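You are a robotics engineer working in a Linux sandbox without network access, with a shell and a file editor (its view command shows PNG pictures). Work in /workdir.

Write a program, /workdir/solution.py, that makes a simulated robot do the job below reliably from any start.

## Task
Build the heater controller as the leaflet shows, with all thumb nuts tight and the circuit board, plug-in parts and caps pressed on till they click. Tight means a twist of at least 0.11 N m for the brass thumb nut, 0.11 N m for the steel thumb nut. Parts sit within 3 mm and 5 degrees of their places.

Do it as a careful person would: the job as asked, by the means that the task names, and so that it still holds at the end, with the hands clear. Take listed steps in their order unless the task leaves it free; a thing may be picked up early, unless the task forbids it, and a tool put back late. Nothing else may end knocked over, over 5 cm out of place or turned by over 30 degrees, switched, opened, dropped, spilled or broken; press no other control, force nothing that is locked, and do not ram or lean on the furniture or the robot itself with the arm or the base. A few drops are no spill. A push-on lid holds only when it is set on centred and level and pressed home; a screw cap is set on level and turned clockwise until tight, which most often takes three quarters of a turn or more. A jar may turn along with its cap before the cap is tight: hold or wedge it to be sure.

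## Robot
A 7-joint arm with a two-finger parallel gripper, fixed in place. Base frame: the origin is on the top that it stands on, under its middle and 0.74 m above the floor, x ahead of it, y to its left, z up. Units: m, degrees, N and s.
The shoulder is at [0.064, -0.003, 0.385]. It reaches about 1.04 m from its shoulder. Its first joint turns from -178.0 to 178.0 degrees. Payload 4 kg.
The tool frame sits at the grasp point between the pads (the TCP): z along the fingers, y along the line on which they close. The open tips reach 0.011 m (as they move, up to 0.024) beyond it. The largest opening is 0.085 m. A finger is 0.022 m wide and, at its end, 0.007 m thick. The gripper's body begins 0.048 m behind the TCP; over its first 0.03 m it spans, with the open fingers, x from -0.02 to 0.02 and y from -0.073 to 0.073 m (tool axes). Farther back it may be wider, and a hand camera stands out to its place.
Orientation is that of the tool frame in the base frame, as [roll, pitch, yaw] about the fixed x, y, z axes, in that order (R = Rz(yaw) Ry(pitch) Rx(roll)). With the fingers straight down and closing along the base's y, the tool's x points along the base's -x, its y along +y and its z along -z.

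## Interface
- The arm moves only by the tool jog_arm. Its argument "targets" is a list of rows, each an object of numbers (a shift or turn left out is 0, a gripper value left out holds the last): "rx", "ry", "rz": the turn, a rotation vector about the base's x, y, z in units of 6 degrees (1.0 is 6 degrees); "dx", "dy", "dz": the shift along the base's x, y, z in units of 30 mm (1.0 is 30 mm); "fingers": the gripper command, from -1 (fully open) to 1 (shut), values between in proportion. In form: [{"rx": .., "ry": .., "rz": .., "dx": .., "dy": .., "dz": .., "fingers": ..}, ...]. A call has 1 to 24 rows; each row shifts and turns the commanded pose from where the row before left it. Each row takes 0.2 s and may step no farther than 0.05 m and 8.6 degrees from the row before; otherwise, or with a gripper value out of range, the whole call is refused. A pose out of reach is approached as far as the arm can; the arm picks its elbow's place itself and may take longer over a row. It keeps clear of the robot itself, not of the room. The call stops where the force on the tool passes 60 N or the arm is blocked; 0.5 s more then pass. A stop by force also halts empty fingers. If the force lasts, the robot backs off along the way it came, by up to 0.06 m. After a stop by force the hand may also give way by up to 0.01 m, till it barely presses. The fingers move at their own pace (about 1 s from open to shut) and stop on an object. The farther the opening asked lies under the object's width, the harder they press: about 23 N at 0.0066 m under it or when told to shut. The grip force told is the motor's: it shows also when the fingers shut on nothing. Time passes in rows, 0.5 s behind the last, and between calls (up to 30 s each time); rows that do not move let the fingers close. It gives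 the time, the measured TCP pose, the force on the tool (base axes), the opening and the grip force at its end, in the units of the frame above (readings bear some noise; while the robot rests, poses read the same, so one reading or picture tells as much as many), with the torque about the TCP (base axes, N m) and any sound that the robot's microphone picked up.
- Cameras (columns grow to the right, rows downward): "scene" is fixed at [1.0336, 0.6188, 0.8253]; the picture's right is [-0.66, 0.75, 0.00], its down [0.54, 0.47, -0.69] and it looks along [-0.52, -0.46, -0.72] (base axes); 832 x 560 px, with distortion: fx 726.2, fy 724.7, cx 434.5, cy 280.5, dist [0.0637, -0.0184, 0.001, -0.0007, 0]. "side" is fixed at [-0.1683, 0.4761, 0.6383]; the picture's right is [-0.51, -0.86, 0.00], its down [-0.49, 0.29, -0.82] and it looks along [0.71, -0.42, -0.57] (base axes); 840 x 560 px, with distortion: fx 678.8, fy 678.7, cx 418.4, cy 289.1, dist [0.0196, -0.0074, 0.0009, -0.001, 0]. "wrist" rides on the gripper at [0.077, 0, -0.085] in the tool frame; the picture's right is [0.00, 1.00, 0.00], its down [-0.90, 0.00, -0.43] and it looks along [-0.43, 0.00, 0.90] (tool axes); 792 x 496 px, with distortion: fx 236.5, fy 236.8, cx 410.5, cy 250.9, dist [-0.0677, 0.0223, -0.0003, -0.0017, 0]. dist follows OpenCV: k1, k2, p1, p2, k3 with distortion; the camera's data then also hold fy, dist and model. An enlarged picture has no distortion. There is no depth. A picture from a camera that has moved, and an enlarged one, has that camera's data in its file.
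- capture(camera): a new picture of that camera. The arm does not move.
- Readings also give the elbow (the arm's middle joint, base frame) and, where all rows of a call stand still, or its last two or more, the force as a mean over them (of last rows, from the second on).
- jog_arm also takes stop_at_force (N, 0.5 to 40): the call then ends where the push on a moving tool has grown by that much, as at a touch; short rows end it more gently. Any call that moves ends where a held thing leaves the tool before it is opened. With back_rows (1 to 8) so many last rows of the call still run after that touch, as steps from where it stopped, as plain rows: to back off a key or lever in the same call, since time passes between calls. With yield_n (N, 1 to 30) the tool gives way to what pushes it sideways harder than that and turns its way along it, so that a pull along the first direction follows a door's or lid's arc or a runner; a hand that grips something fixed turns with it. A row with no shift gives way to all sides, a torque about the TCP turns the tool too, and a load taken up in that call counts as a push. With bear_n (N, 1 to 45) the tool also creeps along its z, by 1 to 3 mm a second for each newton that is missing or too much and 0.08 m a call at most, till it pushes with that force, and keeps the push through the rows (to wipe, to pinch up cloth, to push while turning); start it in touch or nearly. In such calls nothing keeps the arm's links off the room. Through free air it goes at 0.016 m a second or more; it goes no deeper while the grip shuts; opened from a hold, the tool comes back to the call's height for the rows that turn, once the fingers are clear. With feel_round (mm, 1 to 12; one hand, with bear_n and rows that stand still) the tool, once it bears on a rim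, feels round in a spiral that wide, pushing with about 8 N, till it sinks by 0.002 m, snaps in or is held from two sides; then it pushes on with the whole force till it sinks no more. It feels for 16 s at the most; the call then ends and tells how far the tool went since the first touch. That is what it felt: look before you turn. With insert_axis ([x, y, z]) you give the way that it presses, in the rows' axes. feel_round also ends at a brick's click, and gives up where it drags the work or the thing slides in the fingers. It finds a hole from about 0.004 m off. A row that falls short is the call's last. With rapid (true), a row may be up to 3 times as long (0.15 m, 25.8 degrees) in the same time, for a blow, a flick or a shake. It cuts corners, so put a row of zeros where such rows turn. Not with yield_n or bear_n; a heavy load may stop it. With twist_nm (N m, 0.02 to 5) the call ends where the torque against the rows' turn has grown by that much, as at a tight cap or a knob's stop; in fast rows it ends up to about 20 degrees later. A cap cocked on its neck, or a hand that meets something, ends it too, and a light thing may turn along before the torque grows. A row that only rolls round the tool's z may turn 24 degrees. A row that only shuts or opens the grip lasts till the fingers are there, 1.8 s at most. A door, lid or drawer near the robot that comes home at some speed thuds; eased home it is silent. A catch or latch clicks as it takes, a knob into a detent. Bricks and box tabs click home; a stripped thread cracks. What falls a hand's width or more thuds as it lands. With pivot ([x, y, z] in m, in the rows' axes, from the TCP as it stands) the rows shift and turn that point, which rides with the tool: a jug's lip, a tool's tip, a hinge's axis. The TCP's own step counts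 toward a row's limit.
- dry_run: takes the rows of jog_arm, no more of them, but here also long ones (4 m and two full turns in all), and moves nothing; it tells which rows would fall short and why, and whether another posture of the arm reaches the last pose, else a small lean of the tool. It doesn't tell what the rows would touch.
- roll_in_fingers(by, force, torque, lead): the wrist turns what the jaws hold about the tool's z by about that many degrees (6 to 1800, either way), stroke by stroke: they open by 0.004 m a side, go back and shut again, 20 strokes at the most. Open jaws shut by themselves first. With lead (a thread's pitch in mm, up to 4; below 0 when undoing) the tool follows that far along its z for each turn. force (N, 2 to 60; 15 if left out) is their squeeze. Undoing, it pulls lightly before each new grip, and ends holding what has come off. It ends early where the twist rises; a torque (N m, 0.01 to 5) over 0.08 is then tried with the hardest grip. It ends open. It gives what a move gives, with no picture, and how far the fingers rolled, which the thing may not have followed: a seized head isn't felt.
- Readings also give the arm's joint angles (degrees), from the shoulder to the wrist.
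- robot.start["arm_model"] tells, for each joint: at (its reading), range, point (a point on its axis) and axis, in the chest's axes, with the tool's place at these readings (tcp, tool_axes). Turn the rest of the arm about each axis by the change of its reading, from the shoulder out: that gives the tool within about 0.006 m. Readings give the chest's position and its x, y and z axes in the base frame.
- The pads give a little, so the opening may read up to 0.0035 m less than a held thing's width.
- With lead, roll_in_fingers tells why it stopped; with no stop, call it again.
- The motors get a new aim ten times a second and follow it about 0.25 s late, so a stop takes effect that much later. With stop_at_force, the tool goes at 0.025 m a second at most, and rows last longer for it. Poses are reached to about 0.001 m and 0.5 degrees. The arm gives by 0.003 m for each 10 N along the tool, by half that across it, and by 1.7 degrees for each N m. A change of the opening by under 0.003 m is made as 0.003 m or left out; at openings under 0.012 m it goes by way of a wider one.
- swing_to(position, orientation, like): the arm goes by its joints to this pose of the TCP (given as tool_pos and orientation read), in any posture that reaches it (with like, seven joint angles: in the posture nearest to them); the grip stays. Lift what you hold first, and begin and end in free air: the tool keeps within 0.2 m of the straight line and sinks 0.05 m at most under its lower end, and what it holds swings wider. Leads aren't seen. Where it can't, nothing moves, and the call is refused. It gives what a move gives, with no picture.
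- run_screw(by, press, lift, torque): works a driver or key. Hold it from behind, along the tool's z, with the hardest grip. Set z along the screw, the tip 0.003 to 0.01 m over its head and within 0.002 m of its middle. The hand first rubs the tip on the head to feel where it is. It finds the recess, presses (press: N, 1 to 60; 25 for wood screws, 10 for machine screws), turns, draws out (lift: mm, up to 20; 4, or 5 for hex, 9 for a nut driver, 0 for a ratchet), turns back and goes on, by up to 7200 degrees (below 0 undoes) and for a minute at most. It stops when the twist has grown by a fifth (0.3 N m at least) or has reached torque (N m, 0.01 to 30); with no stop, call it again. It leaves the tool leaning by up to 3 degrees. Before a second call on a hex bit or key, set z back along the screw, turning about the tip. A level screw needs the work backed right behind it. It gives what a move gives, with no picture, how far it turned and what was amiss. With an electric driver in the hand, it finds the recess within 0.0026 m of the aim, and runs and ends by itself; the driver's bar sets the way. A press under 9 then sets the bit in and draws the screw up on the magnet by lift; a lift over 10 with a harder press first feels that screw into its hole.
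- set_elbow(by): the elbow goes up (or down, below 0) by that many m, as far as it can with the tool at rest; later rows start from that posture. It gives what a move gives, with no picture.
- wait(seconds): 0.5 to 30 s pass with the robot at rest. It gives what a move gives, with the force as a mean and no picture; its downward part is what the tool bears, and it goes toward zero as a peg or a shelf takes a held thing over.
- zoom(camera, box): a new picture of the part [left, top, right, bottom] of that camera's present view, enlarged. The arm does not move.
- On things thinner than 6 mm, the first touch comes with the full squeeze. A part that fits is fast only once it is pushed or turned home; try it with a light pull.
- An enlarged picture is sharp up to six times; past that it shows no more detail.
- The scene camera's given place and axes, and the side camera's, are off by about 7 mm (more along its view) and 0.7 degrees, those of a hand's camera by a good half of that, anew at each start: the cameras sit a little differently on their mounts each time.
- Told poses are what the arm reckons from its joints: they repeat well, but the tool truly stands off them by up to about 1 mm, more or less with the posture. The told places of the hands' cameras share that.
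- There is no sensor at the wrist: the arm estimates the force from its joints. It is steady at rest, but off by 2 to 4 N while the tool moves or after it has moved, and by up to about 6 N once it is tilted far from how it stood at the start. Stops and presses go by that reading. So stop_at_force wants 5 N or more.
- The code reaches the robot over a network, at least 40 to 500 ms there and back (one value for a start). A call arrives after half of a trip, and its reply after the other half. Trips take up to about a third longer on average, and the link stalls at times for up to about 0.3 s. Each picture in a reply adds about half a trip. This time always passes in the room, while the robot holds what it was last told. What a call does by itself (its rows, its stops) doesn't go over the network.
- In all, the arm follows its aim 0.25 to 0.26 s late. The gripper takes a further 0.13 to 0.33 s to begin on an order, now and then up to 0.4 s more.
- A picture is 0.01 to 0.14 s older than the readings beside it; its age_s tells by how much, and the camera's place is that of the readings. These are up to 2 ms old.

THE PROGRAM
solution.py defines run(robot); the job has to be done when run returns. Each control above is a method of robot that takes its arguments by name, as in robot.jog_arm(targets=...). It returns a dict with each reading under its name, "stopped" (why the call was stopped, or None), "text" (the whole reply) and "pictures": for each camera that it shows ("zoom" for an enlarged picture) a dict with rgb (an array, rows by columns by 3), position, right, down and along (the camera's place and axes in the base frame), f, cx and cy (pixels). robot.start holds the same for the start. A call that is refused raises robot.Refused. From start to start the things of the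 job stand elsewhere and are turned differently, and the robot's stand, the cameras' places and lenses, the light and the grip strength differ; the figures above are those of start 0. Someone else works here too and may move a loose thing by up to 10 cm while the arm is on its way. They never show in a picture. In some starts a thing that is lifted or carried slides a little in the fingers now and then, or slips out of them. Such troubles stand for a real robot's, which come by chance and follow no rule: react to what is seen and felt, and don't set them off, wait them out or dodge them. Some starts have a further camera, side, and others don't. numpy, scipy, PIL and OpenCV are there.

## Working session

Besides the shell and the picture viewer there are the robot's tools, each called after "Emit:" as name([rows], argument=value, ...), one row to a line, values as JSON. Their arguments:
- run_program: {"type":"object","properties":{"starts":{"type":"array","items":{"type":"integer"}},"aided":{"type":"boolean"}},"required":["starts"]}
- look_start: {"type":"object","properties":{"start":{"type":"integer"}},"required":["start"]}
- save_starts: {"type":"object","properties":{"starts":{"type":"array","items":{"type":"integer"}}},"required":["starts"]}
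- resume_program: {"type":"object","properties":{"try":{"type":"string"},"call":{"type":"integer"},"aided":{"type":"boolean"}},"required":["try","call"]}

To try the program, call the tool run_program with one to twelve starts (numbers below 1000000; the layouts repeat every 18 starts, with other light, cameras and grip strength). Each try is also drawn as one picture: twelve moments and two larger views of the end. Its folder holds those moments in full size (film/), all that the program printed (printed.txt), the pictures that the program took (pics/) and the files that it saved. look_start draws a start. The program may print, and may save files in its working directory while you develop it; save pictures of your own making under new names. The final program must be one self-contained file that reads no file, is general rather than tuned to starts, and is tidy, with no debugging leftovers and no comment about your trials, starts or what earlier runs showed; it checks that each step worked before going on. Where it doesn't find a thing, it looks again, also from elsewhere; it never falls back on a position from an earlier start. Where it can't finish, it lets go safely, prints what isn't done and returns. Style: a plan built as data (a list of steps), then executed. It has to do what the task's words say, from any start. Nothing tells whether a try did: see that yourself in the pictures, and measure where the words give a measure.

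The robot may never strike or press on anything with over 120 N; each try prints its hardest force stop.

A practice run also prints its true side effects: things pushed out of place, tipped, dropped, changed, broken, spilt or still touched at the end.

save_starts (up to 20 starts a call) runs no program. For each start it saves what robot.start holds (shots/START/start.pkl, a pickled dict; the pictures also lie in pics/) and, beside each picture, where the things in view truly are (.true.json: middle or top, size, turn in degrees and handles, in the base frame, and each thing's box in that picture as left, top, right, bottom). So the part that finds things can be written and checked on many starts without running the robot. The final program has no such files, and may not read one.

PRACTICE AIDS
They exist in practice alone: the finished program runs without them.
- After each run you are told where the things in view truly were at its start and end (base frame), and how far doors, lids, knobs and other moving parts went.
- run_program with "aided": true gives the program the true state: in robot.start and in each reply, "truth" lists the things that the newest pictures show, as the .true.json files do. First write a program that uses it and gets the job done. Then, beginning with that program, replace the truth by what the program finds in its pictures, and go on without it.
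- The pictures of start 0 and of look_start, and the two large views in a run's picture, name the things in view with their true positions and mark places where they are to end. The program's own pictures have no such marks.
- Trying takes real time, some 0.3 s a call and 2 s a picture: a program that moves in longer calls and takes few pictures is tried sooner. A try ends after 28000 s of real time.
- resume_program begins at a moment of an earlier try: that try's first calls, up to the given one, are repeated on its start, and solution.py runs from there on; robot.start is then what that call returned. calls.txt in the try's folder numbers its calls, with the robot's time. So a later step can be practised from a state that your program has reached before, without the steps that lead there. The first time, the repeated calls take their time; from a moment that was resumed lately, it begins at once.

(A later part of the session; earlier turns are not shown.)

```bash
cd /workdir; cat src/50_bench.py
```

```text
# --------------------------------------------------------------------------------- the work place

FREE_AIR = 0.025
BENCH_PLACES = [(x, 0.13) for x in (-0.3, -0.1, 0.1, 0.3)] + [(x, -0.07) for x in (0.3, 0.1, -0.1, -0.3)]
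OUTER_PLACES = [(-0.32, -0.22), (0.32, -0.22)]
ROUND_ABOUT = np.array([(0, 0), (0.07, 0), (-0.035, 0.06), (-0.035, -0.06)])
LAYERS = (10, 24, 46, 68)           # heights over the mat at which to look for a part, mm


@dataclass(eq=False)
class Part(Body):
    """One of the kit's parts; its pose is None while it isn't known."""
    name: str = ""
    started: bool = False           # it stands on its stud or in its socket, but isn't fast yet
    seated: bool = False
    oriented: bool = True           # it is known which way round it is
    score: float = 0.0              # how well its edges matched when it was last seen closely
    doubted: np.ndarray = None      # where it last failed to show from right above
    haunt: np.ndarray = None        # where on the bench it was last thought to be

    @property
    def kind(self):
        return KINDS[self.name]

    @property
    def guises(self):
        """The poses that fit the part equally: a panel without a mark has no top."""
        return [self.pose @ flip for flip in FLIPS[:2 if self.kind.is_panel and not self.kind.mark else 1]]


class Workplace:
    """What the robot knows of its bench, and how it gets about there."""

    def __init__(self, robot, names):
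        self.hand, self.arm = Hand(robot), Arm(robot.start)
        self.chassis, self.bench = Body(chassis_shape(), None), Body(bench_shape(), None)
        self.parts = [Part(KINDS[name].shape, None, name=name) for name in names]
        self.fixtures, self.feet, self.gains = [], [], np.ones(3)

    @property
    def held(self):
        return next((part for part in self.parts if part.held), None)

    @property
    def level(self):
        """The height of the mat's top."""
        return self.bench.pose[2, 3] + MAT_TOP * MM

    def obstacles(self, *but):
        placed = [part for part in self.parts if part.pose is not None and not part.held]
        return [body for body in self.fixtures + placed if body not in but]

    def balls(self, opening):
        """The hand with what it holds, as balls in the tool's frame."""
        if self.held is None:
            return hand_balls(opening)
        points = apply(self.held.pose, np.vstack([self.held.shape.corners, self.held.shape.edges[::5, :3]]))
        return np.vstack([hand_balls(opening), np.column_stack([points, np.zeros(len(points))])])

    def gap(self, angles, balls):
        tool = self.arm.forward(angles)[0]
        return clearance(np.vstack([moved(tool, balls), self.arm.forearm_balls(angles)]), self.obstacles())

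    def in_free_air(self, pose, angles, balls):
        """The pose, raised until the hand is well clear of everything: (gap, pose, angles)."""
        best = self.gap(angles, balls), pose, angles
        for height in (0.02, 0.04, 0.07):
            raised = self.arm.refine(shift(z=height) @ pose, angles) if best[0] < FREE_AIR else None
            if raised is not None and self.arm.strain(raised) < np.inf and self.gap(raised, balls) > best[0] + 0.003:
                best = self.gap(raised, balls), shift(z=height) @ pose, raised
        return best

    def swing(self, goal, angles):
        """Swings the arm into this posture; where the robot refuses, in stages, and else by straight moves."""
        hand = self.hand
        for share in (1, 0.8, 1, 0.5, 1, 0.3, 1):
            stop = hand.angles + share * (angles - hand.angles)
            with suppress(NoWay):
                stopped = hand.swing(goal if share == 1 else self.arm.forward(stop)[0], stop)
                if stopped or share == 1:
                    return stopped
        stops = [self.arm.forward(stop)[0] for stop in np.linspace(hand.angles, angles, 6)[1:-1]] + [goal]
        if not any(hand.move(stop) for stop in stops) and apart(hand.tool, goal)[0] > 0.005:
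            raise NoWay("the arm can't reach its goal")
        return hand.reply["stopped"]

    def routes(self, start, end):
        """Ways by the joints from one posture to another: straight, with the arm lifted, and by other detours."""
        def stops(least):
            return np.linspace(start, end, int(np.degrees(np.abs(end - start)[:6].max()) / 50) + least)

        lifted, chance = np.radians([0, -1, 0, 0, 0, 0, 0]), np.random.default_rng(0)
        yield [start, *stops(2)[1:-1], end]
        yield from ([start, *(stops(3)[1:-1] + degrees * lifted), end] for degrees in (8, 16))
        yield from ([start, *(stops(3) + degrees * lifted), end] for degrees in (12, 25, 40))
        for detour in chance.normal(0, 0.25, (80, 7)):
            if all(self.arm.strain(stop) < np.inf for stop in stops(3) + detour):
                yield [start, *(stops(3) + detour), end]

    def travel(self, goal, angles):
        """Rises clear, swings over by the joints along a clear way, and sinks to the goal."""
        hand, balls = self.hand, self.balls(self.hand.width)
        first_gap, first, start = self.in_free_air(hand.aim, hand.angles, balls)
        last_gap, last, end = self.in_free_air(goal, angles, balls)
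        needed = min(FREE_AIR, first_gap - 0.003, last_gap - 0.003)
        for route in self.routes(start, end):
            path = np.vstack([np.linspace(a, b, 12) for a, b in zip(route, route[1:])])
            if all(self.gap(each, balls) >= needed for each in path):
                break
        else:
            raise NoWay("there is no clear way for the arm")
        stopped = first is not hand.aim and hand.move(first, 0.012)
        for stop in route[1:]:
            stopped = stopped or self.swing(last if stop is end else self.arm.forward(stop)[0], stop)
        if stopped or last is not goal and hand.move(goal, 0.012):
            raise Trouble(f"the arm was stopped on its way ({hand.reply['stopped']})")

    def viewpoint(self, target, distance, yaws, tilts=(0, 15, 30, -15, -30), bias=12):
        """The easiest pose that has the target that far from the camera, bias degrees off the fingers' way."""
        balls, best = self.balls(self.hand.width), (np.inf, None, None)
        sight = self.hand.mount[:3, 3] + distance * turn("y", -bias)[:3, 2]
        for (rank, yaw), tilt in itertools.product(enumerate(yaws), tilts):
            pose = shift(*target) @ hand_down(yaw, tilt) @ shift(*-sight)
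            cost = 4 * rank + abs(tilt - tilts[0])
            strain, angles = self.arm.posture([pose]) if cost < best[0] else (np.inf, None)
            if cost + strain < best[0] and self.gap(angles, balls) > 0.025:
                best = cost + strain, pose, angles
        if best[1] is None:
            raise NoWay("there is no place to look from")
        return best[1:]

    def outward(self, point):
        """Yaws for the hand at a point, with the camera away from the arm's column first."""
        bearing = np.degrees(np.arctan2(*(point[:2] - self.arm.shoulder[:2])[::-1]))
        return bearing + np.array([0, 40, -40, 80, -80, 120, -120, 160, -160])

    def find_chassis(self):
        """Finds the chassis in the first pictures, or else in new ones from high above."""
        pictures = self.hand.robot.start["pictures"]
        sightings = [find_chassis(View(pictures["wrist"]).on_hand(MOUNT, OPEN))]
        if sightings[0][0] < 0.5:
            sightings += [find_chassis(View(pictures[name])) for name in pictures if name != "wrist"]
        for bearing in (0, -45, 45, -90, 90):
            if max(score for score, _ in sightings) >= 0.5:
                break
            self.hand.rise(0.45 - self.hand.tool[2, 3])
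            overview = turn("z", bearing) @ shift(0.45, 0, 0.45) @ hand_down(0, 15)
            self.travel(overview, self.arm.posture([overview])[1])
            sightings.append(find_chassis(self.hand.look()))
        score, pose = max(sightings, key=lambda sighting: sighting[0])
        if score < 0.5:
            raise Trouble("the chassis was not found")
        self.anchor(shift(*pose[:2, 3], (MAT_THICKNESS - MAT_TOP) * MM) @ turn("z", heading(pose)))

    def anchor(self, pose):
        """Sets the chassis and the bench's fixed things round it."""
        self.chassis.pose = self.bench.pose = pose
        self.fixtures = [self.chassis, self.bench, Body(holders_shape(), pose),
                         Body(leaflet_shape(), pose @ LEAFLET_PLACE), Body(stand_shape(), np.eye(4))]

    def follow_chassis(self, views):
        """Notes where the fixed cameras show the chassis, which stands loose, and all that sits on it."""
        riders = [self.chassis] + [part for part in self.parts if part.seated]
        others = self.obstacles(self.chassis) + [part for part in self.parts if part.held]
        seen, sigma = Body(self.chassis.shape, self.chassis.pose), spread(1, 0.02, 0.01, 0.4)
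        if not views or refine(views, seen, sigma, others, 0.002) < 0.35:
            views = [self.hand.look()] + self.hand.watch(seen.corners, 0.11)
            others, stayed = [body for body in others if body not in riders], Body(seen.shape, self.chassis.pose)
            turned = [self.chassis.pose @ turn("z", yaw) for yaw in np.arange(-30, 31, 1.5)]
            seen.pose = search(views, seen.shape, turned, grid(0.11, 0.002), 0.003, points=150)[0][1]
            if refine(views, seen, 5 * sigma, others, 0.003) < max(0.2, 1.5 * match(views, stayed, others)[0]):
                return
        change = seen.pose @ np.linalg.inv(self.chassis.pose)
        for body in riders:
            body.pose = change @ body.pose

    def sighted(self, body, views, *screens):
        """Where the hand camera shows a body, which the arm's small errors put a little off its true place."""
        seen = Body(body.shape, body.pose)
        refine(views, seen, spread(0.7, 0.3, 0.03, 0.1), [*screens] + self.obstacles(body, *screens), 0.0015)
        return seen.pose

    def calibrate(self):
        """Looks at the chassis from all sides to learn its exact place and how the cameras sit."""
        views, overviews, hand, chassis = [], [], self.hand, self.chassis
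        middle = apply(chassis.pose, [0, 0, 25 * MM])
        bearing = self.outward(middle)[0]
        hand.grip(0.06)
        overviews.append(hand.watch(chassis.corners, 0.035))
        for yaw, tilt in ((135, 0), (45, 20), (-45, -5), (-135, 15), (0, 0)):
            self.travel(*self.viewpoint(middle, 0.24, bearing + yaw + np.array([0, 15, -15]), (tilt, tilt + 10, 0)))
            views.append(hand.look(chassis.corners, 0.012))
            overviews.append(hand.watch(chassis.corners, 0.035))
        pads = [hand.look(apply(hand.tool, views[-1].hand.shape.corners[[0, 7, 80, 87]]), 0.012)]
        hand.mount = calibrate(views, pads, chassis, [sight_chassis([view], chassis, 0.021)[1] for view in views])
        if match(views, chassis)[0] < 0.5:
            raise Trouble("the chassis does not look as it should")
        self.anchor(chassis.pose)
        for name, pictures in zip(list(hand.outlooks), zip(*overviews)):
            score, pose = sight_chassis(pictures, chassis, 0.04)
            hand.outlooks[name] = chassis.pose @ inverse(pose) @ hand.outlooks[name]
            if score < 0.3:
                del hand.outlooks[name]

    def levels(self, spot, kind, others):
        """The heights of the surfaces under this spot on which a part may lie."""
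        heights, around = spot[2] - np.arange(-4, 26, 0.5) * MM, np.array([-0.01, 0, 0.01])
        inside = (gaps(lattice(spot[0] + around, spot[1] + around, heights), others) < 0).reshape(9, -1)
        levels = []
        for height in np.sort(heights[inside.argmax(1)][inside.any(1) & ~inside[:, 0]]):
            if not levels or height > levels[-1] + 0.003:
                levels.append(height)
        return levels + [level + kind.perch * MM for level in levels[:1] if kind.perch]

    def sweep(self, places, side=0):
        """Pictures from high above these places of the bench."""
        views = []
        self.hand.grip(OPEN)
        for x, y in places:
            spot = apply(self.bench.pose, [x, y, MAT_TOP * MM])
            with suppress(NoWay):
                self.travel(*self.viewpoint(spot, 0.33, np.roll(self.outward(spot), -side), bias=6))
                views.append(self.hand.look(spot[None], 0.15))
        return views

    def top_view(self, views, height):
        top = TopView(views, self.bench.pose, self.gains, height)
        for body in self.obstacles(self.bench):
            top.cover(body, all_of_it=False)
        return top

    def at_spots(self, views, top, kind, count):
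        """How a part of this kind would lie at each of its likeliest spots: (score, pose)."""
        others = self.obstacles()
        for rank, spot in enumerate(top.spots(kind, count)):
            showing = [view for view in views if view.inside(view.project(spot), 3)] or views
            if levels := self.levels(spot, kind, others):
                score, pose = recognise(showing, kind, spot, levels, others, thorough=False)
                shown = match(showing, Body(kind.shape, pose), others)[1]
                yield score * min(1.0, shown / 160) ** 0.4 * 0.96 ** rank, pose

    def to_brink(self, point):
        """How far inside the table's edge a point is."""
        return np.min(np.array(TABLE_HIGH) * MM - apply(inverse(self.bench.pose), point)[:2])

    def sifted(self, views, kind, found):
        """The poses among those found that may be real, the likeliest first."""
        others, poses = self.obstacles(self.bench), []
        for score, pose in sorted(found, key=lambda result: -result[0]):
            body = Body(kind.shape, pose)
            if (score > 0.26 and self.to_brink(body.middle) > -0.003
                    and not body.clashes(others + [Body(kind.shape, other) for other in poses])
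                    and colour_share(views, body, kind.colour, self.gains, others) >= kind.tint):
                poses.append(pose)
        return poses

    def leads(self, views, kind, near):
        """Where these views may show a lost part: round their first one's middle if near, and else anywhere."""
        if not kind.is_panel:
            found = [each for height in LAYERS for each in self.at_spots(views, self.top_view(views, height), kind, 6)]
            yield from self.sifted(views, kind, found)[:4]
            return
        standing = find_panels(views, kind, self.bench.pose, self.obstacles())
        yield from self.sifted(views, kind, [each for each in standing if each[0] > 0.45])[:2]
        for first in views[:1] if near else views:
            nearest = sorted(views, key=lambda view: np.linalg.norm(view.eye - first.eye))[:4]
            found = find_fallen(nearest, kind, first.at_height(first.size / 2, self.level), 0.11, self.obstacles())
            yield from self.sifted(nearest, kind, [each for each in found if near or each[0] > 0.5])[:3]

    def survey(self):
        """Looks over the whole bench and notes where each part seems to be."""
        views = self.sweep(BENCH_PLACES)
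        self.gains = white_balance(views, self.bench.pose)
        top = self.top_view(views, LAYERS[0])
        top.cover(Body(Shape(3.0).solid(0, 0, 0, 20, 190, 130), self.chassis.pose))
        for name, kind in KINDS.items():
            parts = [part for part in self.parts if part.name == name]
            found = (find_panels(views, kind, self.bench.pose, self.obstacles()) if kind.is_panel
                     else self.at_spots(views, top, kind, len(parts) + 5))
            for part, pose in zip(parts, self.sifted(views, kind, found)):
                part.pose = pose
                top.cover(part)
                if kind.perch:
                    length, width = 2 * kind.shape.solids[0, 3:5] / MM
                    self.fixtures.append(Body(Shape(3.0).solid(0, 0, -kind.perch, -1, length, width), pose))
                if kind.is_panel:
                    part.pose = pose @ turn("z", 180 * round(heading(inverse(self.chassis.pose) @ pose) / 180))
                    self.feet.append(Body(feet_shape(kind.shape), shift(*pose[:2, 3], self.level) @ turn("z", heading(pose))))
                    self.fixtures.append(self.feet[-1])
                    top.cover(self.feet[-1])

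    def vantage(self, body, earlier, facing=None):
        """A pose from which the body shows well: from another side than in the earlier views, or from that side."""
        balls, others, best = self.balls(OPEN), self.obstacles(body), (np.inf, None, None)
        points, middle = body.middle + 0.7 * (body.corners[:8] - body.middle), body.middle
        for distance, tilt, yaw in itertools.product((0.18, 0.23), (0, 15, -15, 30, -30), self.outward(middle)):
            sight = self.hand.mount[:3, 3] + (distance + 0.6 * body.shape.radius) * turn("y", -28)[:3, 2]
            pose = shift(*middle) @ hand_down(yaw, tilt) @ shift(*-sight)
            eye = apply(pose, self.hand.mount[:3, 3])
            angles = [np.degrees(np.arccos(unit(eye - middle) @ unit(view.eye - middle))) for view in earlier]
            cost = 0.3 * abs(tilt) + 200 * (distance - 0.18) + sum(max(45 - angle, 0) for angle in angles)
            cost += 0 if facing is None else 200 * max(0.6 - unit(eye - middle) @ facing, 0)
            if cost < best[0]:
                hidden = np.any([other.shape.hides(apply(inverse(other.pose), points), apply(inverse(other.pose), eye),
                                                   -MM) for other in others], axis=0)
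                strain, joints = self.arm.posture([pose])
                cost += 80 * hidden.mean() + 0.5 * strain
                if cost < best[0] and self.gap(joints, balls) > 0.02:
                    best = cost, pose, joints
        if best[1] is None:
            raise NoWay("there is no place to look from")
        return best[1:]

    def close_ups(self, body, sides=(None, None)):
        views = []
        self.hand.grip(OPEN)
        for facing in sides:
            self.travel(*self.vantage(body, views, facing))
            views.append(self.hand.look(body.corners, 0.018))
        return views

    def fit_panel(self, part, views, others):
        """Settles how a panel stands or lies and, if its mark shows from any side, which way round it is."""
        score, loose = settle(views, part, others), Body(part.shape, part.pose)
        if score < 0.7:
            refine(views, loose, spread(3, 3, 4, 4), others, 0.006)
            score, part.pose = max((score, part.pose), (settle(views, loose, others), loose.pose),
                                   key=lambda result: result[0])
        if part.kind.mark and score > 0.45:
            if not part.oriented:
                faces = [face for face in (part.pose[:3, 1], -part.pose[:3, 1]) if face[2] > -0.4]
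                views = views + self.close_ups(part, faces)
            plainness, pose = find_mark(views, part.kind, part.pose, others)
            if plainness > 0.55:
                part.pose, part.oriented = pose, True
        return score

    def inspect(self, part):
        """Looks closely from two sides, settles how the part lies and tells whether it is there."""
        others, kind, spot = self.obstacles(part), part.kind, part.middle
        views = self.close_ups(part)
        if kind.is_panel:
            part.score = self.fit_panel(part, views, others)
        else:
            part.score = refine(views, part, spread(3, 3, 6, 6), others, 0.003)
            if part.score < 0.7 or kind.is_small:
                levels = self.levels(spot, kind, others) or [self.level]
                part.score, part.pose = max((part.score, part.pose), recognise(views, kind, spot, levels, others),
                                            key=lambda result: result[0])
        loose = [other for other in self.parts if other in others and not other.seated]
        if (part.score < 0.48 or colour_share(views, part, kind.colour, self.gains, others) < kind.tint
                or part.clashes([other for other in others if other not in loose and other is not self.bench])):
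            return False
        for other in loose:
            if other.clashes([part]) or part.clashes([other]):
                other.pose = None
        return True

    def locate(self, part):
        """Makes sure of the part's place; if it isn't where it was, looks round there and then everywhere."""
        if part.pose is not None:
            part.haunt = apply(inverse(self.bench.pose), part.middle)[:2]
            with suppress(NoWay):
                if self.inspect(part):
                    return
        rounds = [] if part.haunt is None else [(part.haunt + ROUND_ABOUT, 0, True)]
        for places, side, near in rounds + [(BENCH_PLACES, 0, False), (BENCH_PLACES + OUTER_PLACES, 3, False)]:
            part.pose = None
            views = self.sweep(places, side)
            for part.pose in self.leads(views, part.kind, near) if views else ():
                part.oriented = not part.kind.mark
                with suppress(NoWay):
                    if self.inspect(part):
                        return
                part.pose = None
        raise Trouble(f"the {part.name} was not found")

    def check_neighbours(self, part):
        """Looks closely at the loose parts that seem to be in this part's way. Tells if there were any."""
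        near = [other for other in self.parts if other in self.obstacles(part) and other.score == 0
                and gaps(other.corners, [part]).min() < 0.03]
        for other in near:
            if other.pose is not None and not self.inspect(other):
                other.pose = None
        return bool(near)

    def empty_feet(self, part):
        panels = [other for other in self.parts if other in self.obstacles(part) and other.kind.is_panel]
        return [feet for feet in self.feet if all(apart(feet.pose, other.pose)[0] > 0.02 for other in panels)]

    def measure_feet(self, part):
        """Looks closely at the wooden feet that stand empty, so that a panel can be stood in one of them."""
        for feet in self.empty_feet(part):
            with suppress(NoWay):
                views, others = self.close_ups(feet), self.obstacles(feet)
                turned = [feet.pose @ turn("z", yaw) for yaw in np.arange(-2, 2.1, 0.5)]
                seen = Body(feet.shape, search(views, feet.shape, turned, grid(0.007, 0.0005), 0.001, others)[0][1])
                if refine(views, seen, spread(1, 0.3, 0.1, 0.5), others, 0.001) > 0.35:
                    feet.pose = seen.pose
```

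```bash
cd /workdir; cat src/60_grasps.py
```

```text
# --------------------------------------------------------------------------------- choosing a grasp

APPROACH = 0.045
SPARE = 0.7 * MM            # the least gap that is planned between the hand and other things
STEEP = -0.45               # the fingers' z in the base frame at which they slant too much to take a part


@dataclass(eq=False)
class Grasp:
    """Where the tool is in a part's frame while it holds the part."""
    pose: np.ndarray
    width: float
    cost: float = 0.0

    @property
    def tilt(self):
        """The angle between the fingers and the part's axis."""
        return 180 - lean(self.pose)

    @property
    def is_square(self):
        """Whether the fingers close along one of the part's axes."""
        return np.abs(self.pose[:3, 1]).max() > 0.995


@dataclass(eq=False)
class Access:
    """How the hand gets at a part in a grasp."""
    cost: float
    place: np.ndarray = None        # the part's pose
    angles: np.ndarray = None       # the joints before the hand goes in
    opening: float = OPEN


def grasp_at(pinch, tilt, tip=(0, 0, 0), cost=0.0):
    """The grasp with the fingers at this tilt and their tips at this point of the pinch."""
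    return Grasp(pinch.pose @ shift(*tip) @ hand_down(0, tilt) @ shift(z=-tip_reach(pinch.width)), pinch.width, cost)


@cache
def variants(pinch, tilt):
    """The grasps of a pinch at one tilt, deeper and shallower and to either side, the firmest first."""
    facing, (length, _, height) = hand_down(0, tilt)[:3, :3], np.ceil(pinch.patch.max(0) / MM / 2) * 2 + 6
    tips = lattice(np.arange(-length, length + 1, 2), [0], np.arange(-height, height + 1, 1.5)) * MM
    x, _, z = np.moveaxis((pinch.patch - tips[:, None]) @ facing, 2, 0)
    covered = ((np.abs(x) < 0.0105) & (z < -0.5 * MM) & (z > -0.03)).sum(1)
    costs = 30 * (1 - covered / covered.max()) + 0.7 * np.abs(tips @ facing[:, 0]) / MM
    useful = (covered > 0.25 * covered.max()) & (z.max(1) > -0.006)
    return [grasp_at(pinch, tilt, tips[k], costs[k]) for k in np.argsort(costs) if useful[k]]


class Planner:
    """Chooses grasps, and places to set parts down, that the arm can reach without touching anything."""

    def __init__(self, place):
        self.place, self.arm, self.reached, self.missed = place, place.arm, {}, []

    def surroundings(self, part):
        """What the hand must keep clear of. To get at a panel's thin edges its tips may brush the bench."""
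        bench = self.place.bench
        sunk = Body(bench.shape, shift(z=-0.0025 * part.kind.is_panel) @ bench.pose)
        return self.place.obstacles(part, bench) + [sunk]

    def reluctance(self, tool):
        """A cost for closing the fingers much as they were closed in vain before."""
        return 25 * sum(apart(tool, other)[0] < 0.01 and abs(tool[:3, 1] @ other[:3, 1]) > 0.9 for other in self.missed)

    @staticmethod
    def slant(tool):
        return 60 * abs(tool[2, 1]) + 0.008 * (180 - lean(tool)) ** 2

    def reach(self, tool):
        """What it costs the arm to go in to this pose and then up from it, and the posture to do it in."""
        key = np.round(tool * 300).astype(int).tobytes()
        if key not in self.reached:
            way = [tool @ shift(z=-APPROACH), tool, shift(z=0.05) @ tool, shift(z=0.09) @ tool]
            strain, angles = self.arm.posture(way) if tool[2, 2] < 0.1 else (np.inf, None)
            if angles is not None and clearance(self.arm.forearm_balls(angles), self.place.fixtures) < 0.015:
                strain = np.inf
            self.reached[key] = 0.4 * strain + self.slant(tool), angles
        return self.reached[key]

    @staticmethod
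    def grazes(grasp, pose, obstacles):
        """A quick test of whether the finger tips would touch something."""
        tips = lattice((-0.01, 0.01), (-grasp.width / 2 - 0.004, grasp.width / 2 + 0.004), [tip_reach(grasp.width) - MM], [MM])
        return clearance(moved(pose @ grasp.pose, tips), obstacles, MM) < SPARE

    def room(self, grasp, pose, obstacles, spare):
        """What it costs to fit the hand in at a part in this pose, and how wide to open the fingers there."""
        tool = pose @ grasp.pose
        shut = moved(tool, hand_balls(grasp.width))
        least = clearance(shut, obstacles, 0.004)
        ample = min(least - 0.15 * MM, 1.5 * MM)
        for margin, penalty, needed in ((0.012, 0, ample), (0.007, 3, ample), (0.004, 8, spare)) if least > spare else ():
            opening = np.clip(grasp.width + margin, 0.0125, OPEN)
            balls = hand_balls(opening)
            swept = [moved(tool @ shift(z=-back), balls) for back in (0, 0.015, 0.03, APPROACH)]
            gap = clearance(np.vstack(swept + [shut + (0, 0, up, 0) for up in (0.02, 0.045)]), obstacles, least)
            if gap > min(needed, ample):
                return penalty + 3 * (4 - gap / MM) + 6 * max(1.5 - gap / MM, 0), opening
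        return np.inf, OPEN

    def best_grasp(self, part, pose, allowed, targets):
        """The best grasp of the part at this pose that also suits one of the poses that targets gives for it.

        allowed gives a cost for a grasp. Gives (cost, grasp, access at the pose).
        """
        best, ways, here = (np.inf, None, None), [], self.surroundings(part)
        for pinch, tilt in itertools.product(part.kind.pinches, range(-180, 180, 5)):
            plain = grasp_at(pinch, tilt)
            if abs(tilt) <= pinch.most_tilt and (pose @ plain.pose)[2, 2] < STEEP:
                ways.append((allowed(plain) + self.slant(pose @ plain.pose), plain, pinch, tilt))
        for least, plain, pinch, tilt in sorted(ways, key=lambda way: way[0]):
            tool = pose @ plain.pose
            strain = self.reach(tool)[0] + self.reluctance(tool) if least < best[0] else np.inf
            for grasp in variants(pinch, tilt) if strain < np.inf else ():
                cost = allowed(grasp) + grasp.cost + strain
                ends = targets(grasp) if cost < best[0] and not self.grazes(grasp, pose, here) else []
                if not ends or cost + ends[0][0] + self.slant(ends[0][1] @ grasp.pose) >= best[0]:
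                    continue
                tight, opening = self.room(grasp, pose, here, SPARE)
                if cost + tight < best[0]:
                    cost += tight + self.best_access(part, grasp, ends, best[0] - cost - tight, plain).cost
                    if cost < best[0] and self.reach(pose @ grasp.pose)[0] < np.inf:
                        best = cost, grasp, Access(cost, pose, self.reach(pose @ grasp.pose)[1], opening)
        return best

    def best_access(self, part, grasp, targets, limit=np.inf, like=None):
        """The best of these poses, each with a cost, at which to set down a part that is held in this grasp."""
        best = Access(np.inf)
        for extra, pose in targets:
            strain, angles = self.reach(pose @ (like or grasp).pose) if extra < min(limit, best.cost) else (np.inf, None)
            if extra + strain < min(limit, best.cost):
                tight, opening = self.room(grasp, pose, self.surroundings(part), -SPARE if part.held else SPARE)
                best = min(best, Access(extra + strain + tight, pose, angles, opening), key=lambda access: access.cost)
        return best

    def free_spots(self, part):
        """Places on the mat that are clear all round and in easy reach, the best first. Panels lie lengthwise."""
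        place, others = self.place, self.place.obstacles(part, self.place.bench)
        end, radius, brink = (part.shape.half[0], 0.025, 0.35) if part.kind.is_panel else (0, part.shape.radius, 0.32)
        xs, ys = np.arange(end - brink, brink - end + MM, 0.015), np.arange(-0.1, 0.156, 0.015)
        spots = apply(place.bench.pose, lattice(xs, ys, [(MAT_TOP + 7) * MM]))
        free = np.min([gaps(spots + x * place.bench.pose[:3, 0], others) for x in np.linspace(-end, end, 7)], 0) - radius
        tall = gaps(spots + 0.04 * UP, [body for body in others if body.shape.half[2] > 0.02])
        span = np.linalg.norm(spots[:, :2] - self.arm.shoulder[:2], axis=1)
        merit = np.minimum(free, 0.035) + 0.3 * np.minimum(tall, 0.11) - 0.5 * np.maximum(abs(span - 0.5) - 0.13, 0)
        return spots[np.argsort(-merit + (free < 0.003))] - 7 * MM * UP

    def rest_at(self, part, grasp, spot, up, yaws):
        """Poses in which to let go of the part at the spot, with this direction of it up, each with a cost."""
        x = np.eye(3)[0] if up[2] or part.kind.is_panel else UP
        rest, lowest = frame(rotation=np.array([x, np.cross(up, x), up])), part.shape.lowest(up)
        fingers = moved(rest @ grasp.pose, hand_balls(grasp.width))
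        drop = max(0.0, 1.5 * MM + lowest - np.min(fingers[:, 2] - fingers[:, 3]))
        if drop > (0.2 if part.kind.symmetry and up[2] == 1 else 5) * MM:
            return []
        rest = shift(*-apply(rest, part.shape.middle)[:2], drop - lowest) @ rest
        return [(extra + 3 * drop / MM, shift(*spot) @ turn("z", yaw) @ rest) for extra, yaw in yaws]

    def upright_at(self, part, grasp, spot):
        yaws = self.place.outward(spot) - heading(grasp.pose)
        return self.rest_at(part, grasp, spot, UP, zip(0.5 * np.arange(len(yaws)), yaws))

    def lying_at(self, part, grasp, spot, yaws):
        up = -grasp.pose[:3, 2] * (1, 1, 0)
        if np.linalg.norm(up) < 0.5 or not part.kind.is_small:
            return []
        up = unit(up * (np.abs(up) == np.abs(up).max()) if part.kind.symmetry else up)
        return self.rest_at(part, grasp, spot, up, yaws)

    def open_sides(self, part, spot):
        """Directions from which the hand can come slanting at the spot, each with a cost."""
        sides = []
        for yaw in range(0, 360, 30):
            tool = shift(*spot + 0.012 * UP) @ hand_down(yaw + 180, 45) @ shift(z=-0.022)
            if clearance(moved(tool, hand_balls(0.03)), self.place.obstacles(part, self.place.bench)) > 0.01:
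                sides.append((self.reach(tool)[0], yaw))
        return sorted(side for side in sides if side[0] < np.inf)

    def on_end(self, part, seating):
        """Poses of a panel that stands on its end in an empty foot, each with the cost of seating it from there."""
        poses, loose = [], [other for other in self.place.parts if other in self.place.obstacles(part)]
        for feet in self.place.empty_feet(part):
            for x in np.unique(feet.shape.solids[:, 0]):
                stood = feet.pose @ shift(x, 0, part.shape.half[0]) @ turn("y", 90) @ shift(*-part.shape.middle)
                if gaps(apply(stood, part.shape.edges[:, :3]), loose).min() > 0.003:
                    costs = [min(self.best_grasp(part, stood @ flip, *seating)[0], 200) for flip in FLIPS]
                    known = part.oriented and part.kind.mark
                    poses += [(cost if known else np.mean(costs), stood @ flip) for cost, flip in zip(costs, FLIPS)]
        return sorted(poses, key=lambda each: each[0])

    def flat_at(self, part, grasp, spots):
        up, yaw = -grasp.pose[:3, 2] * (0, 1, 1), heading(self.place.bench.pose)
        return [each for rank, spot in enumerate(spots) if abs(up[1]) > 0.5
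                for each in self.rest_at(part, grasp, spot, unit(up), [(rank, yaw), (rank, yaw + 180)])]

    def aims(self, part, step, seats):
        """What may be done with the part, the most useful first: seat it, stand it up somewhere, lay it in the open.

        Each aim is a cost for a way to hold the part and a function that gives poses to let go of it in.
        """
        seating = (lambda grasp: 0.3 * grasp.tilt if step.suits(grasp) else np.inf,
                   lambda grasp: [(0.0, seat) for seat in seats])
        spot, *other_spots = self.free_spots(part)
        if part.kind.is_panel:
            stands = cache(lambda: self.on_end(part, seating))
            return [seating if part.oriented else (lambda grasp: np.inf, None),
                    (lambda grasp: 0 if grasp.is_square else np.inf, lambda grasp: stands()),
                    (lambda grasp: 0, lambda grasp: self.flat_at(part, grasp, [spot, *other_spots[1:30:3]]))]
        sides = self.open_sides(part, spot)
        return [seating, (lambda grasp: 0.1 * grasp.tilt, lambda grasp: self.upright_at(part, grasp, spot)),
                (lambda grasp: 0, lambda grasp: self.lying_at(part, grasp, spot, sides))]

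    def choose(self, part, aims):
        """The best grasp for the first of the aims that has one: (grasp, access), or None."""
        for aim in aims:
            _, grasp, access = min((self.best_grasp(part, pose, *aim) for pose in part.guises), key=lambda way: way[0])
            if grasp:
                return grasp, access
        return None

    def pulls(self, part):
        """The shifts along the bench that are free for a part, those that take it most into the open first."""
        place, found = self.place, []
        rim = apply(part.pose, part.shape.edges[::3, :3]) + 0.002 * UP
        least = min(gaps(rim, place.obstacles(part)).min(), 0) - MM
        for yaw in range(0, 360, 15):
            for length in np.arange(0.005, 0.08, 0.005):
                pull = length * turn("z", yaw)[:3, 0]
                if gaps(rim + pull, place.obstacles(part)).min() < least or place.to_brink(part.middle + pull) < 0.008:
                    break
                openness = np.minimum(gaps(rim + pull, place.obstacles(part, place.bench)), 0.025).mean()
                found.append((0.03 * length - openness, pull))
        return [pull for _, pull in sorted(found, key=lambda each: each[0])]

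    def way_out(self, part):
        """How to drag a hemmed-in part with the shut fingers: the tool's pose on top of it, its joints and the pull."""
        others, column = self.surroundings(part), part.middle + np.arange(0.03, -0.005, -0.5 * MM)[:, None] * UP
        top = column[np.argmax(gaps(column, [part]) < 0)]
        for pull, tilt, yaw in itertools.product(self.pulls(part)[:30], (0, 20, -20), self.place.outward(top)):
            tool = shift(*top) @ hand_down(yaw, tilt) @ shift(z=-tip_reach(0) - 0.011 * np.sin(np.radians(abs(tilt))))
            swept = np.vstack([moved(shift(*step) @ tool, hand_balls(0)) for step in (0.03 * UP, 0 * UP, pull / 2, pull)])
            if clearance(swept, others) > SPARE and self.reach(tool)[0] < np.inf:
                return tool, self.reach(tool)[1], pull
        raise Trouble(f"there is no way to take the {part.name}")
```

```bash
cd /workdir; cat src/70_skills.py src/80_plan.py
```

```text
# ------------------------------------------------------------------------------------ handling parts

CARRY_HEIGHT = 0.085        # of a carried part's underside over the chassis' plate
THREAD_PITCH = 0.8          # mm
ATTEMPTS = 10


class Fitter:
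    """Takes parts up, carries them, fits them and checks them."""

    def __init__(self, place):
        self.place, self.hand, self.planner = place, place.hand, Planner(place)
        self.grasp = self.origin = None     # how the last part was held, and where it was taken from

    def take(self, part, grasp, access):
        """Closes the fingers on a part that lies at rest."""
        place, hand = self.place, self.hand
        hand.grip(access.opening)
        place.travel(part.pose @ grasp.pose @ shift(z=-APPROACH), access.angles)
        view, seen = hand.look(part.corners, 0.008), Body(part.shape, part.pose)
        if refine([view], seen, spread(1, 0.15, 0.3, 1), place.obstacles(part), 0.002) > 0.6 * part.score:
            part.pose = seen.pose
        elif part.doubted is None or np.linalg.norm(part.middle - part.doubted) > 0.002:
            part.doubted = part.middle
            raise Trouble(f"the {part.name} is no longer where it was")
        goal = part.pose @ grasp.pose
        blocked = hand.move(goal @ shift(z=-0.022), 0.01) or hand.move(goal, 0.005, stop_at_force=12)
        if not blocked:
            hand.grip(0)
        if blocked or not max(grasp.width - 0.0045, MM) < hand.width < grasp.width + 0.003:
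            self.planner.missed.append(goal)
            self.let_go(part, access.opening)
            raise Trouble(f"the {part.name} was not gripped")
        x, _, z = (inverse(hand.tool) @ goal)[:3, 3]
        self.grasp, self.origin = replace(grasp), replace(access, place=part.pose)
        part.pose, part.held = shift(x, 0, z) @ inverse(grasp.pose), True

    def lift(self, part):
        """Raises the held part to where it can be carried, but never the chassis with it."""
        lowest = apply(self.hand.tool, part.corners)[:, 2].min()
        height = max(self.place.bench.pose[2, 3] + CARRY_HEIGHT - lowest, 0.025)
        if self.hand.rise(height, 0.005, stop_at_force=9) and self.still_held(part):
            self.let_go(part, self.origin.opening)
            raise Trouble(f"the {part.name} is stuck")

    def let_go(self, part, opening):
        """Opens the fingers and draws them out."""
        hand = self.hand
        if part.held:
            part.pose, part.held = hand.tool @ part.pose, False
        if apart(hand.aim, hand.tool)[0] > 0.002:
            hand.move(shift(z=hand.tool[2, 3] - hand.aim[2, 3] - MM) @ hand.aim, 0.004)
        hand.grip(opening)
        hand.move(hand.aim @ shift(z=-APPROACH), 0.012)

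    def still_held(self, part):
        """Whether the part is in the fingers; if it has slipped out, it is taken to lie right below."""
        if part.held and self.hand.width < max(self.grasp.width - 0.0045, MM):
            part.pose, part.held = self.hand.tool @ part.pose, False
            part.pose[2, 3] = self.place.level + part.kind.perch * MM - part.shape.lowest(part.pose[2, :3])
        return part.held

    def see_held(self, part, overviews=(), leeway=0.5 * MM):
        """Measures how the part sits in the fingers, and tells if it showed. Past leeway, it has slid or swung."""
        if not self.still_held(part):
            raise Trouble(f"the {part.name} has slipped out")
        hand, before, firm = self.hand, part.pose, np.r_[np.array([1.0, 0.2, 0.3]) * MM, np.radians([0.5, 2.0, 0.5])]
        views = [hand.look(apply(hand.tool, part.corners), 0.012), *overviews]
        score = refine(views, part, firm, [], 0.002)
        pivot = shift(z=tip_reach(hand.width) - 0.007)
        swung = [pivot @ turn("y", angle) @ inverse(pivot) @ before for angle in np.r_[-40:-10:2, -10:10, 10:41:2]]
        slides = np.arange(-10, 16, 0.25)[:, None] * MM * unit(-hand.tool[2, :3] * (1, 0, 1))
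        slides = np.vstack([slides, lattice(np.arange(-8, 8.1, 0.8), [0], np.arange(-8, 12, 0.8)) * MM])
        found = search(views, part.shape, swung, slides, 0.5 * MM, held=True)[:4]
        bodies = [Body(part.shape, pose, held=True) for _, pose in found]
        scores = [refine(views, body, firm / 2, [], 0.001) for body in bodies]
        if not overviews:       # a lone view tells little of the distance along its line of sight
            sight = unit(part.middle - hand.mount[:3, 3])
            scores = [each - 15 * abs((body.middle - part.middle) @ sight) for each, body in zip(scores, bodies)]
        if max(scores) > score + (0.06 if apart(part.pose, before)[0] < leeway else 0.0):
            score, part.pose = max(scores), bodies[int(np.argmax(scores))].pose
        if match(views[:1], part)[0] < 0.3:
            part.pose = before
            return False
        part.score, self.grasp.pose = max(score, 0.5), inverse(part.pose)
        return True

    def hover(self, access, grasp, height):
        """Brings the hand that high over where it holds a part in this grasp at this place."""
        goal = shift(z=height) @ access.place @ grasp.pose
        angles = self.place.arm.refine(goal, access.angles)
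        if angles is None:
            raise NoWay("the arm can't get over the place")
        self.place.travel(goal, angles)

    def set_down(self, part, access):
        """Leaves the held part on the bench. If it meets something too high up, tries a little to either side."""
        hand = self.hand
        self.hover(access, self.grasp, 0.04)
        self.see_held(part)
        for aside in (0, 0, 1.5, -1.5, 3, -3, 4.5, -4.5, 0):
            goal = access.place @ shift(y=aside * MM) @ self.grasp.pose
            hand.move(shift(z=0.02) @ goal, 0.012)
            hand.move(shift(z=-0.7 * MM) @ goal, 0.003, stop_at_force=7)
            if hand.tool[2, 3] < goal[2, 3] + 0.007 or not self.still_held(part):
                break
        self.let_go(part, access.opening)

    def first_access(self, part, aims):
        """The first of the aims that can be met with the part as it is held: (rank, access)."""
        for rank, (allowed, targets) in enumerate(aims):
            if allowed(self.grasp) < np.inf:
                access = self.planner.best_access(part, self.grasp, targets(self.grasp))
                if access.cost < np.inf:
                    return rank, access
        return len(aims), self.origin

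    def drag(self, part):
        """Draws a part that the fingers can't get round into the open, by pressing lightly on its top."""
        hand, (tool, angles, pull) = self.hand, self.planner.way_out(part)
        hand.grip(0)
        self.hover(Access(0.0, tool, angles), Grasp(IDENTITY, 0.0), 0.03)
        hand.rise(-0.045, 0.003, stop_at_force=6)
        hand.move(shift(*pull) @ hand.aim, 0.004, bear_n=6)
        hand.rise(0.03)
        part.pose = shift(*pull) @ part.pose

    def pick_up(self, part, step, seats):
        """Finds the part and takes it for the most useful aim that can be met. Gives the aims."""
        place, planner = self.place, self.planner
        for _ in range(4):
            place.locate(part)
            if part.kind.is_panel and not (part.oriented and min(map(lean, part.guises)) < 15):
                place.measure_feet(part)
            aims = planner.aims(part, step, seats)
            if choice := planner.choose(part, aims):
                part.pose = choice[1].place
                self.take(part, *choice)
                self.lift(part)
                self.see_held(part, leeway=1.3 * MM)
                return aims
            if not place.check_neighbours(part):
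                self.drag(part)
        raise Trouble(f"there is no way to take the {part.name}")

    def fetch(self, part, step, seats):
        """Gets the part into the hand in a grasp that suits its seat, regrasping as needed."""
        for _ in range(5):
            aims = self.planner.aims(part, step, seats) if part.held else self.pick_up(part, step, seats)
            rank, access = self.first_access(part, aims)
            if rank == 0:
                return access
            self.set_down(part, access)
        raise Trouble(f"the {part.name} won't come upright")

    def align(self, part, step, receiver, access):
        """Brings the held part just over its seat, by pictures that show both, and notes the seat as seen."""
        place, hand = self.place, self.hand
        relative, views = step.nearest_seat(receiver, access.place), []
        for count in range(5):
            around = apply(receiver.pose @ relative, part.shape.corners)
            views.append(hand.look(np.vstack([around, around + step.entry * MM * UP]), 0.03))
            overviews = hand.watch(np.vstack([place.chassis.corners, apply(hand.tool, part.corners)]))
            if count == 0:
                place.follow_chassis(overviews)
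                if apart(receiver.pose @ relative, access.place)[0] > 0.006:
                    raise Trouble("the chassis has been moved")
            seen = place.sighted(receiver, views, part)
            for view in overviews:
                view.camera = seen @ inverse(receiver.pose) @ view.camera
            if not self.see_held(part, overviews):
                raise Trouble(f"the {part.name} can't be made out in the fingers")
            access.place = seen @ relative
            goal = shift(z=(step.entry + 2.5) * MM) @ access.place @ self.grasp.pose
            corners = apply(part.pose, part.shape.corners[:8])
            miss = apply(goal, corners) - apply(hand.tool, corners)
            if count == 4 or np.linalg.norm(miss[:, :2], axis=1).max() < step.play * MM and miss[:, 2].min() > -0.002:
                break
            if count == 0 and miss[:, 2].mean() < -0.006:
                hand.move(goal, 0.008)
            else:
                error = difference(goal, hand.tool)
                hand.move(nudged(hand.aim, error * (0.75 if np.abs(miss).max() < 0.0015 else 1)), 0.004)

    def put_in(self, part, step, receiver, access):
        """Lowers the held part into its seat, or as far as it goes onto its thread."""
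        hand, rim = self.hand, (step.entry - 2.5) * MM

        def height():
            return (hand.tool @ part.pose)[2, 3] - access.place[2, 3] if self.still_held(part) else 0.0

        self.hover(access, self.grasp, (step.entry + 22) * MM)
        for attempt in range(4):
            self.align(part, step, receiver, access)
            hand.heard = ""
            hand.rise(-height() - 0.003, 0.004, stop_at_force=7)
            if attempt and height() > rim:
                hand.feel(12, 2)
            if step.fastening == "press" and not hand.clicked and self.still_held(part):
                hand.rise(-height() - 0.013, 0.002, stop_at_force=22)
                if not hand.clicked:
                    self.see_held(part)
            elif step.fastening == "lay" and 0.0025 < height() < rim:
                hand.rise(-height() - 0.005, 0.004, stop_at_force=12)
            if not self.still_held(part):
                raise Trouble(f"the {part.name} has slipped out")
            if hand.clicked or height() < (rim / 2 if step.fastening == "lay" else rim):
                return
            if hand.move(shift(z=(step.entry + 5) * MM) @ access.place @ self.grasp.pose, 0.005, stop_at_force=9):
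                return
        raise Trouble(f"the {part.name} does not go in")

    def push(self, part, access, force):
        """Presses on the middle of a part with the shut fingers."""
        hand = self.hand
        top = frame((0, 0, part.shape.corners[:, 2].max()), self.grasp.pose[:3, :3]) @ shift(z=-tip_reach(0))
        over = max(part.pose[2, 3] - access.place[2, 3], 0) + 0.015
        hand.grip(0)
        self.hover(access, Grasp(top, 0.0), over)
        hand.rise(-over - 0.02, 0.003, stop_at_force=force)
        hand.move(shift(z=over + 0.03) @ access.place @ top, 0.012)

    def lay(self, part, access):
        """Lets go of the part, or eases it down if it has been let go of too high."""
        if part.held:
            self.let_go(part, access.opening)
        else:
            self.push(part, access, 12)
        return True

    def press(self, part, access):
        """Lets go and, if the part hasn't clicked yet, pushes it home. Tells if it clicked."""
        if part.held:
            self.let_go(part, access.opening)
        if not self.hand.clicked:
            self.push(part, access, 38)
        return self.hand.clicked

    def screw(self, part, access):
        """Runs a nut down its stud and tightens it, then once more and harder. Tells if it got tight."""
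        hand, stops = self.hand, 0
        if not part.held:
            self.take(part, self.grasp, access)
        for _ in range(7):
            stopped = hand.do("roll_in_fingers", by=900, force=15 + 10 * stops, torque=0.14 + 0.06 * stops, lead=THREAD_PITCH)
            stops = stops + 1 if "twist" in (stopped or "") else 0
            if stops == 2 or hand.width < 0.01:
                break
            centred = access.place[:3, 3] + (self.grasp.pose[2, 3] + MM) * UP
            hand.move(frame(centred, hand.aim[:3, :3]), 0.002, stop_at_force=8)
        self.let_go(part, access.opening)
        return stops == 2

    def check(self, part, step, receiver, access):
        """Looks at the part from two sides and tells whether it sits in its seat."""
        place, hand, relative = self.place, self.hand, step.nearest_seat(receiver, access.place)
        part.pose = access.place
        views = [hand.look(part.corners, 0.025)]
        with suppress(NoWay):
            place.travel(*place.vantage(part, views))
            views.append(hand.look(part.corners, 0.025))
        place.follow_chassis(hand.watch(place.chassis.corners))
        part.pose, others = receiver.pose @ relative, place.obstacles(part)
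        seat = place.sighted(receiver, views, part) @ relative
        shifts = grid(0.0015, 0.0005, np.arange(-1.5, step.entry + 6, 0.5) * MM)
        part.pose = search(views, part.shape, [seat], shifts, 0.0005, others, points=200)[0][1]
        part.score = refine(views, part, spread(0.7, 1, 1, 1), others, 0.001)
        miss, angle = difference(part.pose, seat)[:3], apart(part.pose, seat)[1]
        access.place = receiver.pose @ relative
        part.pose = access.place @ inverse(seat) @ part.pose
        part.started = part.score > 0.45 and miss[2] < (step.entry - 1.5) * MM
        return part.score > 0.45 and np.hypot(*miss[:2]) < 0.0035 and abs(miss[2]) < 0.002 and angle < 4

    def recover(self, part, afresh):
        """Gets the hand back into free air after a trouble; to begin afresh, puts the part back where it was."""
        with suppress(Trouble):
            if not self.still_held(part):
                self.hand.rise(0.03)
                return
            self.lift(part)
            if afresh:
                self.set_down(part, self.origin)

    def fit_part(self, part, step):
        """Does one step of the plan and tells whether it worked."""
        receiver = next((other for other in self.place.parts if other.name == step.onto), self.place.chassis)
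        fasten, access = {"lay": self.lay, "press": self.press, "screw": self.screw}[step.fastening], None
        for attempt in range(ATTEMPTS):
            try:
                if not part.started:
                    access = self.fetch(part, step, step.seats(receiver))
                    self.put_in(part, step, receiver, access)
                part.started = False
                fast = fasten(part, access)
                if not self.check(part, step, receiver, access):
                    raise Trouble(f"the {part.name} does not sit right")
                if not fast:
                    raise Trouble(f"the {part.name} is not fast yet")
                part.seated = True
                return True
            except Trouble as trouble:
                print(f"Trouble: {trouble}.")
                self.recover(part, afresh=attempt % 2 == 1)
        return False

    def withdraw(self):
        """Puts down whatever is still in the fingers and takes the hand clear."""
        part = self.place.held
        with suppress(Trouble):
            if part and self.still_held(part):
                self.set_down(part, self.origin)
        with suppress(Trouble):
            if part and self.still_held(part):
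                self.hand.rise(self.place.level - self.hand.tool[2, 3], 0.005, stop_at_force=6)
                self.let_go(part, self.origin.opening)
            self.hand.rise(0.08)


# ---------------------------------------------------------------------------------------- the plan

@dataclass
class Step:
    """One part, where it goes and how it is made fast there."""
    part: str
    seat: tuple                     # x, y, z in mm and the yaw, in the frame of what it goes onto
    entry: float                    # how high over its seat it first meets what takes it, mm
    play: float                     # how near it has to be brought over the seat, mm
    fastening: str = "lay"          # lay, press or screw
    most_tilt: float = 41           # how far the fingers may slant against its axis, degrees
    onto: str = "chassis"

    def suits(self, grasp):
        centred = np.linalg.norm(grasp.pose[:2, 3]) < 1.6 * MM
        return grasp.tilt < self.most_tilt and (centred or self.fastening != "screw")

    def seats(self, receiver):
        """The poses in which the part sits rightly."""
        first = receiver.pose @ shift(*np.array(self.seat[:3]) * MM) @ turn("z", self.seat[3])
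        return [first @ turn("z", yaw) for yaw in np.arange(0, 360, 360 / (KINDS[self.part].symmetry or 12))]

    def nearest_seat(self, receiver, pose):
        """The seat that is turned most like this pose, in the receiver's frame."""
        return inverse(receiver.pose) @ min(self.seats(receiver), key=lambda seat: apart(seat, pose)[1])


PLAN = [
    Step("heat sink", (50, 0, 0, 0), STUD_TOP, 0.9),
    Step("relay", (50, 0, 12, 0), STUD_TOP - 12, 0.9),
    *[Step("brass nut", (x, y, 32.2, 0), STUD_TOP - 32.2, 0.7, "screw", 4) for x, y in STUDS],
    Step("circuit board", (*BOARD_MIDDLE, STANDOFF_TOP, 0), PEG_TOP - STANDOFF_TOP, 0.7, "press", 16),
    *[Step(f"{colour} plug", (x, 0, 3.95, 0), 7, 0.4, "press", 11, "circuit board") for colour, x in SOCKETS.items()],
    Step("silver panel", (0, 60.04, 0, 0), POST_TOP, 0.45),
    Step("black panel", (0, -60.04, 0, 0), POST_TOP, 0.45),
    *[Step("vent panel", (x, 0, 0, 90), POST_TOP, 0.45) for x in (90.04, -90.04)],
    Step("lid", (0, 0, POST_TOP, 0), SHAFT_TOP - POST_TOP, 0.7),
    *[Step("steel nut", (x, y, POST_TOP + 2.5, 0), LID_STUD_TOP - POST_TOP - 2.5, 0.7, "screw", 4) for x, y in LID_STUDS],
    *[Step(f"{colour} cap", (x, y, 54.4, 0), SHAFT_TOP - 54.4, 0.6, "press", 11) for colour, (x, y) in SHAFTS.items()],
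]


def run(robot):
    place = Workplace(robot, [step.part for step in PLAN])
    fitter = Fitter(place)
    try:
        place.find_chassis()
        place.calibrate()
        place.survey()
        for step, part in zip(PLAN, place.parts):
            if not part.seated and not fitter.fit_part(part, step):
                break
    except Trouble as trouble:
        print(f"Trouble: {trouble}.")
    fitter.withdraw()
    missing = [part.name for part in place.parts if not part.seated]
    print(f"Not done: {', '.join(missing)}." if missing else "The heater controller is built.")
```

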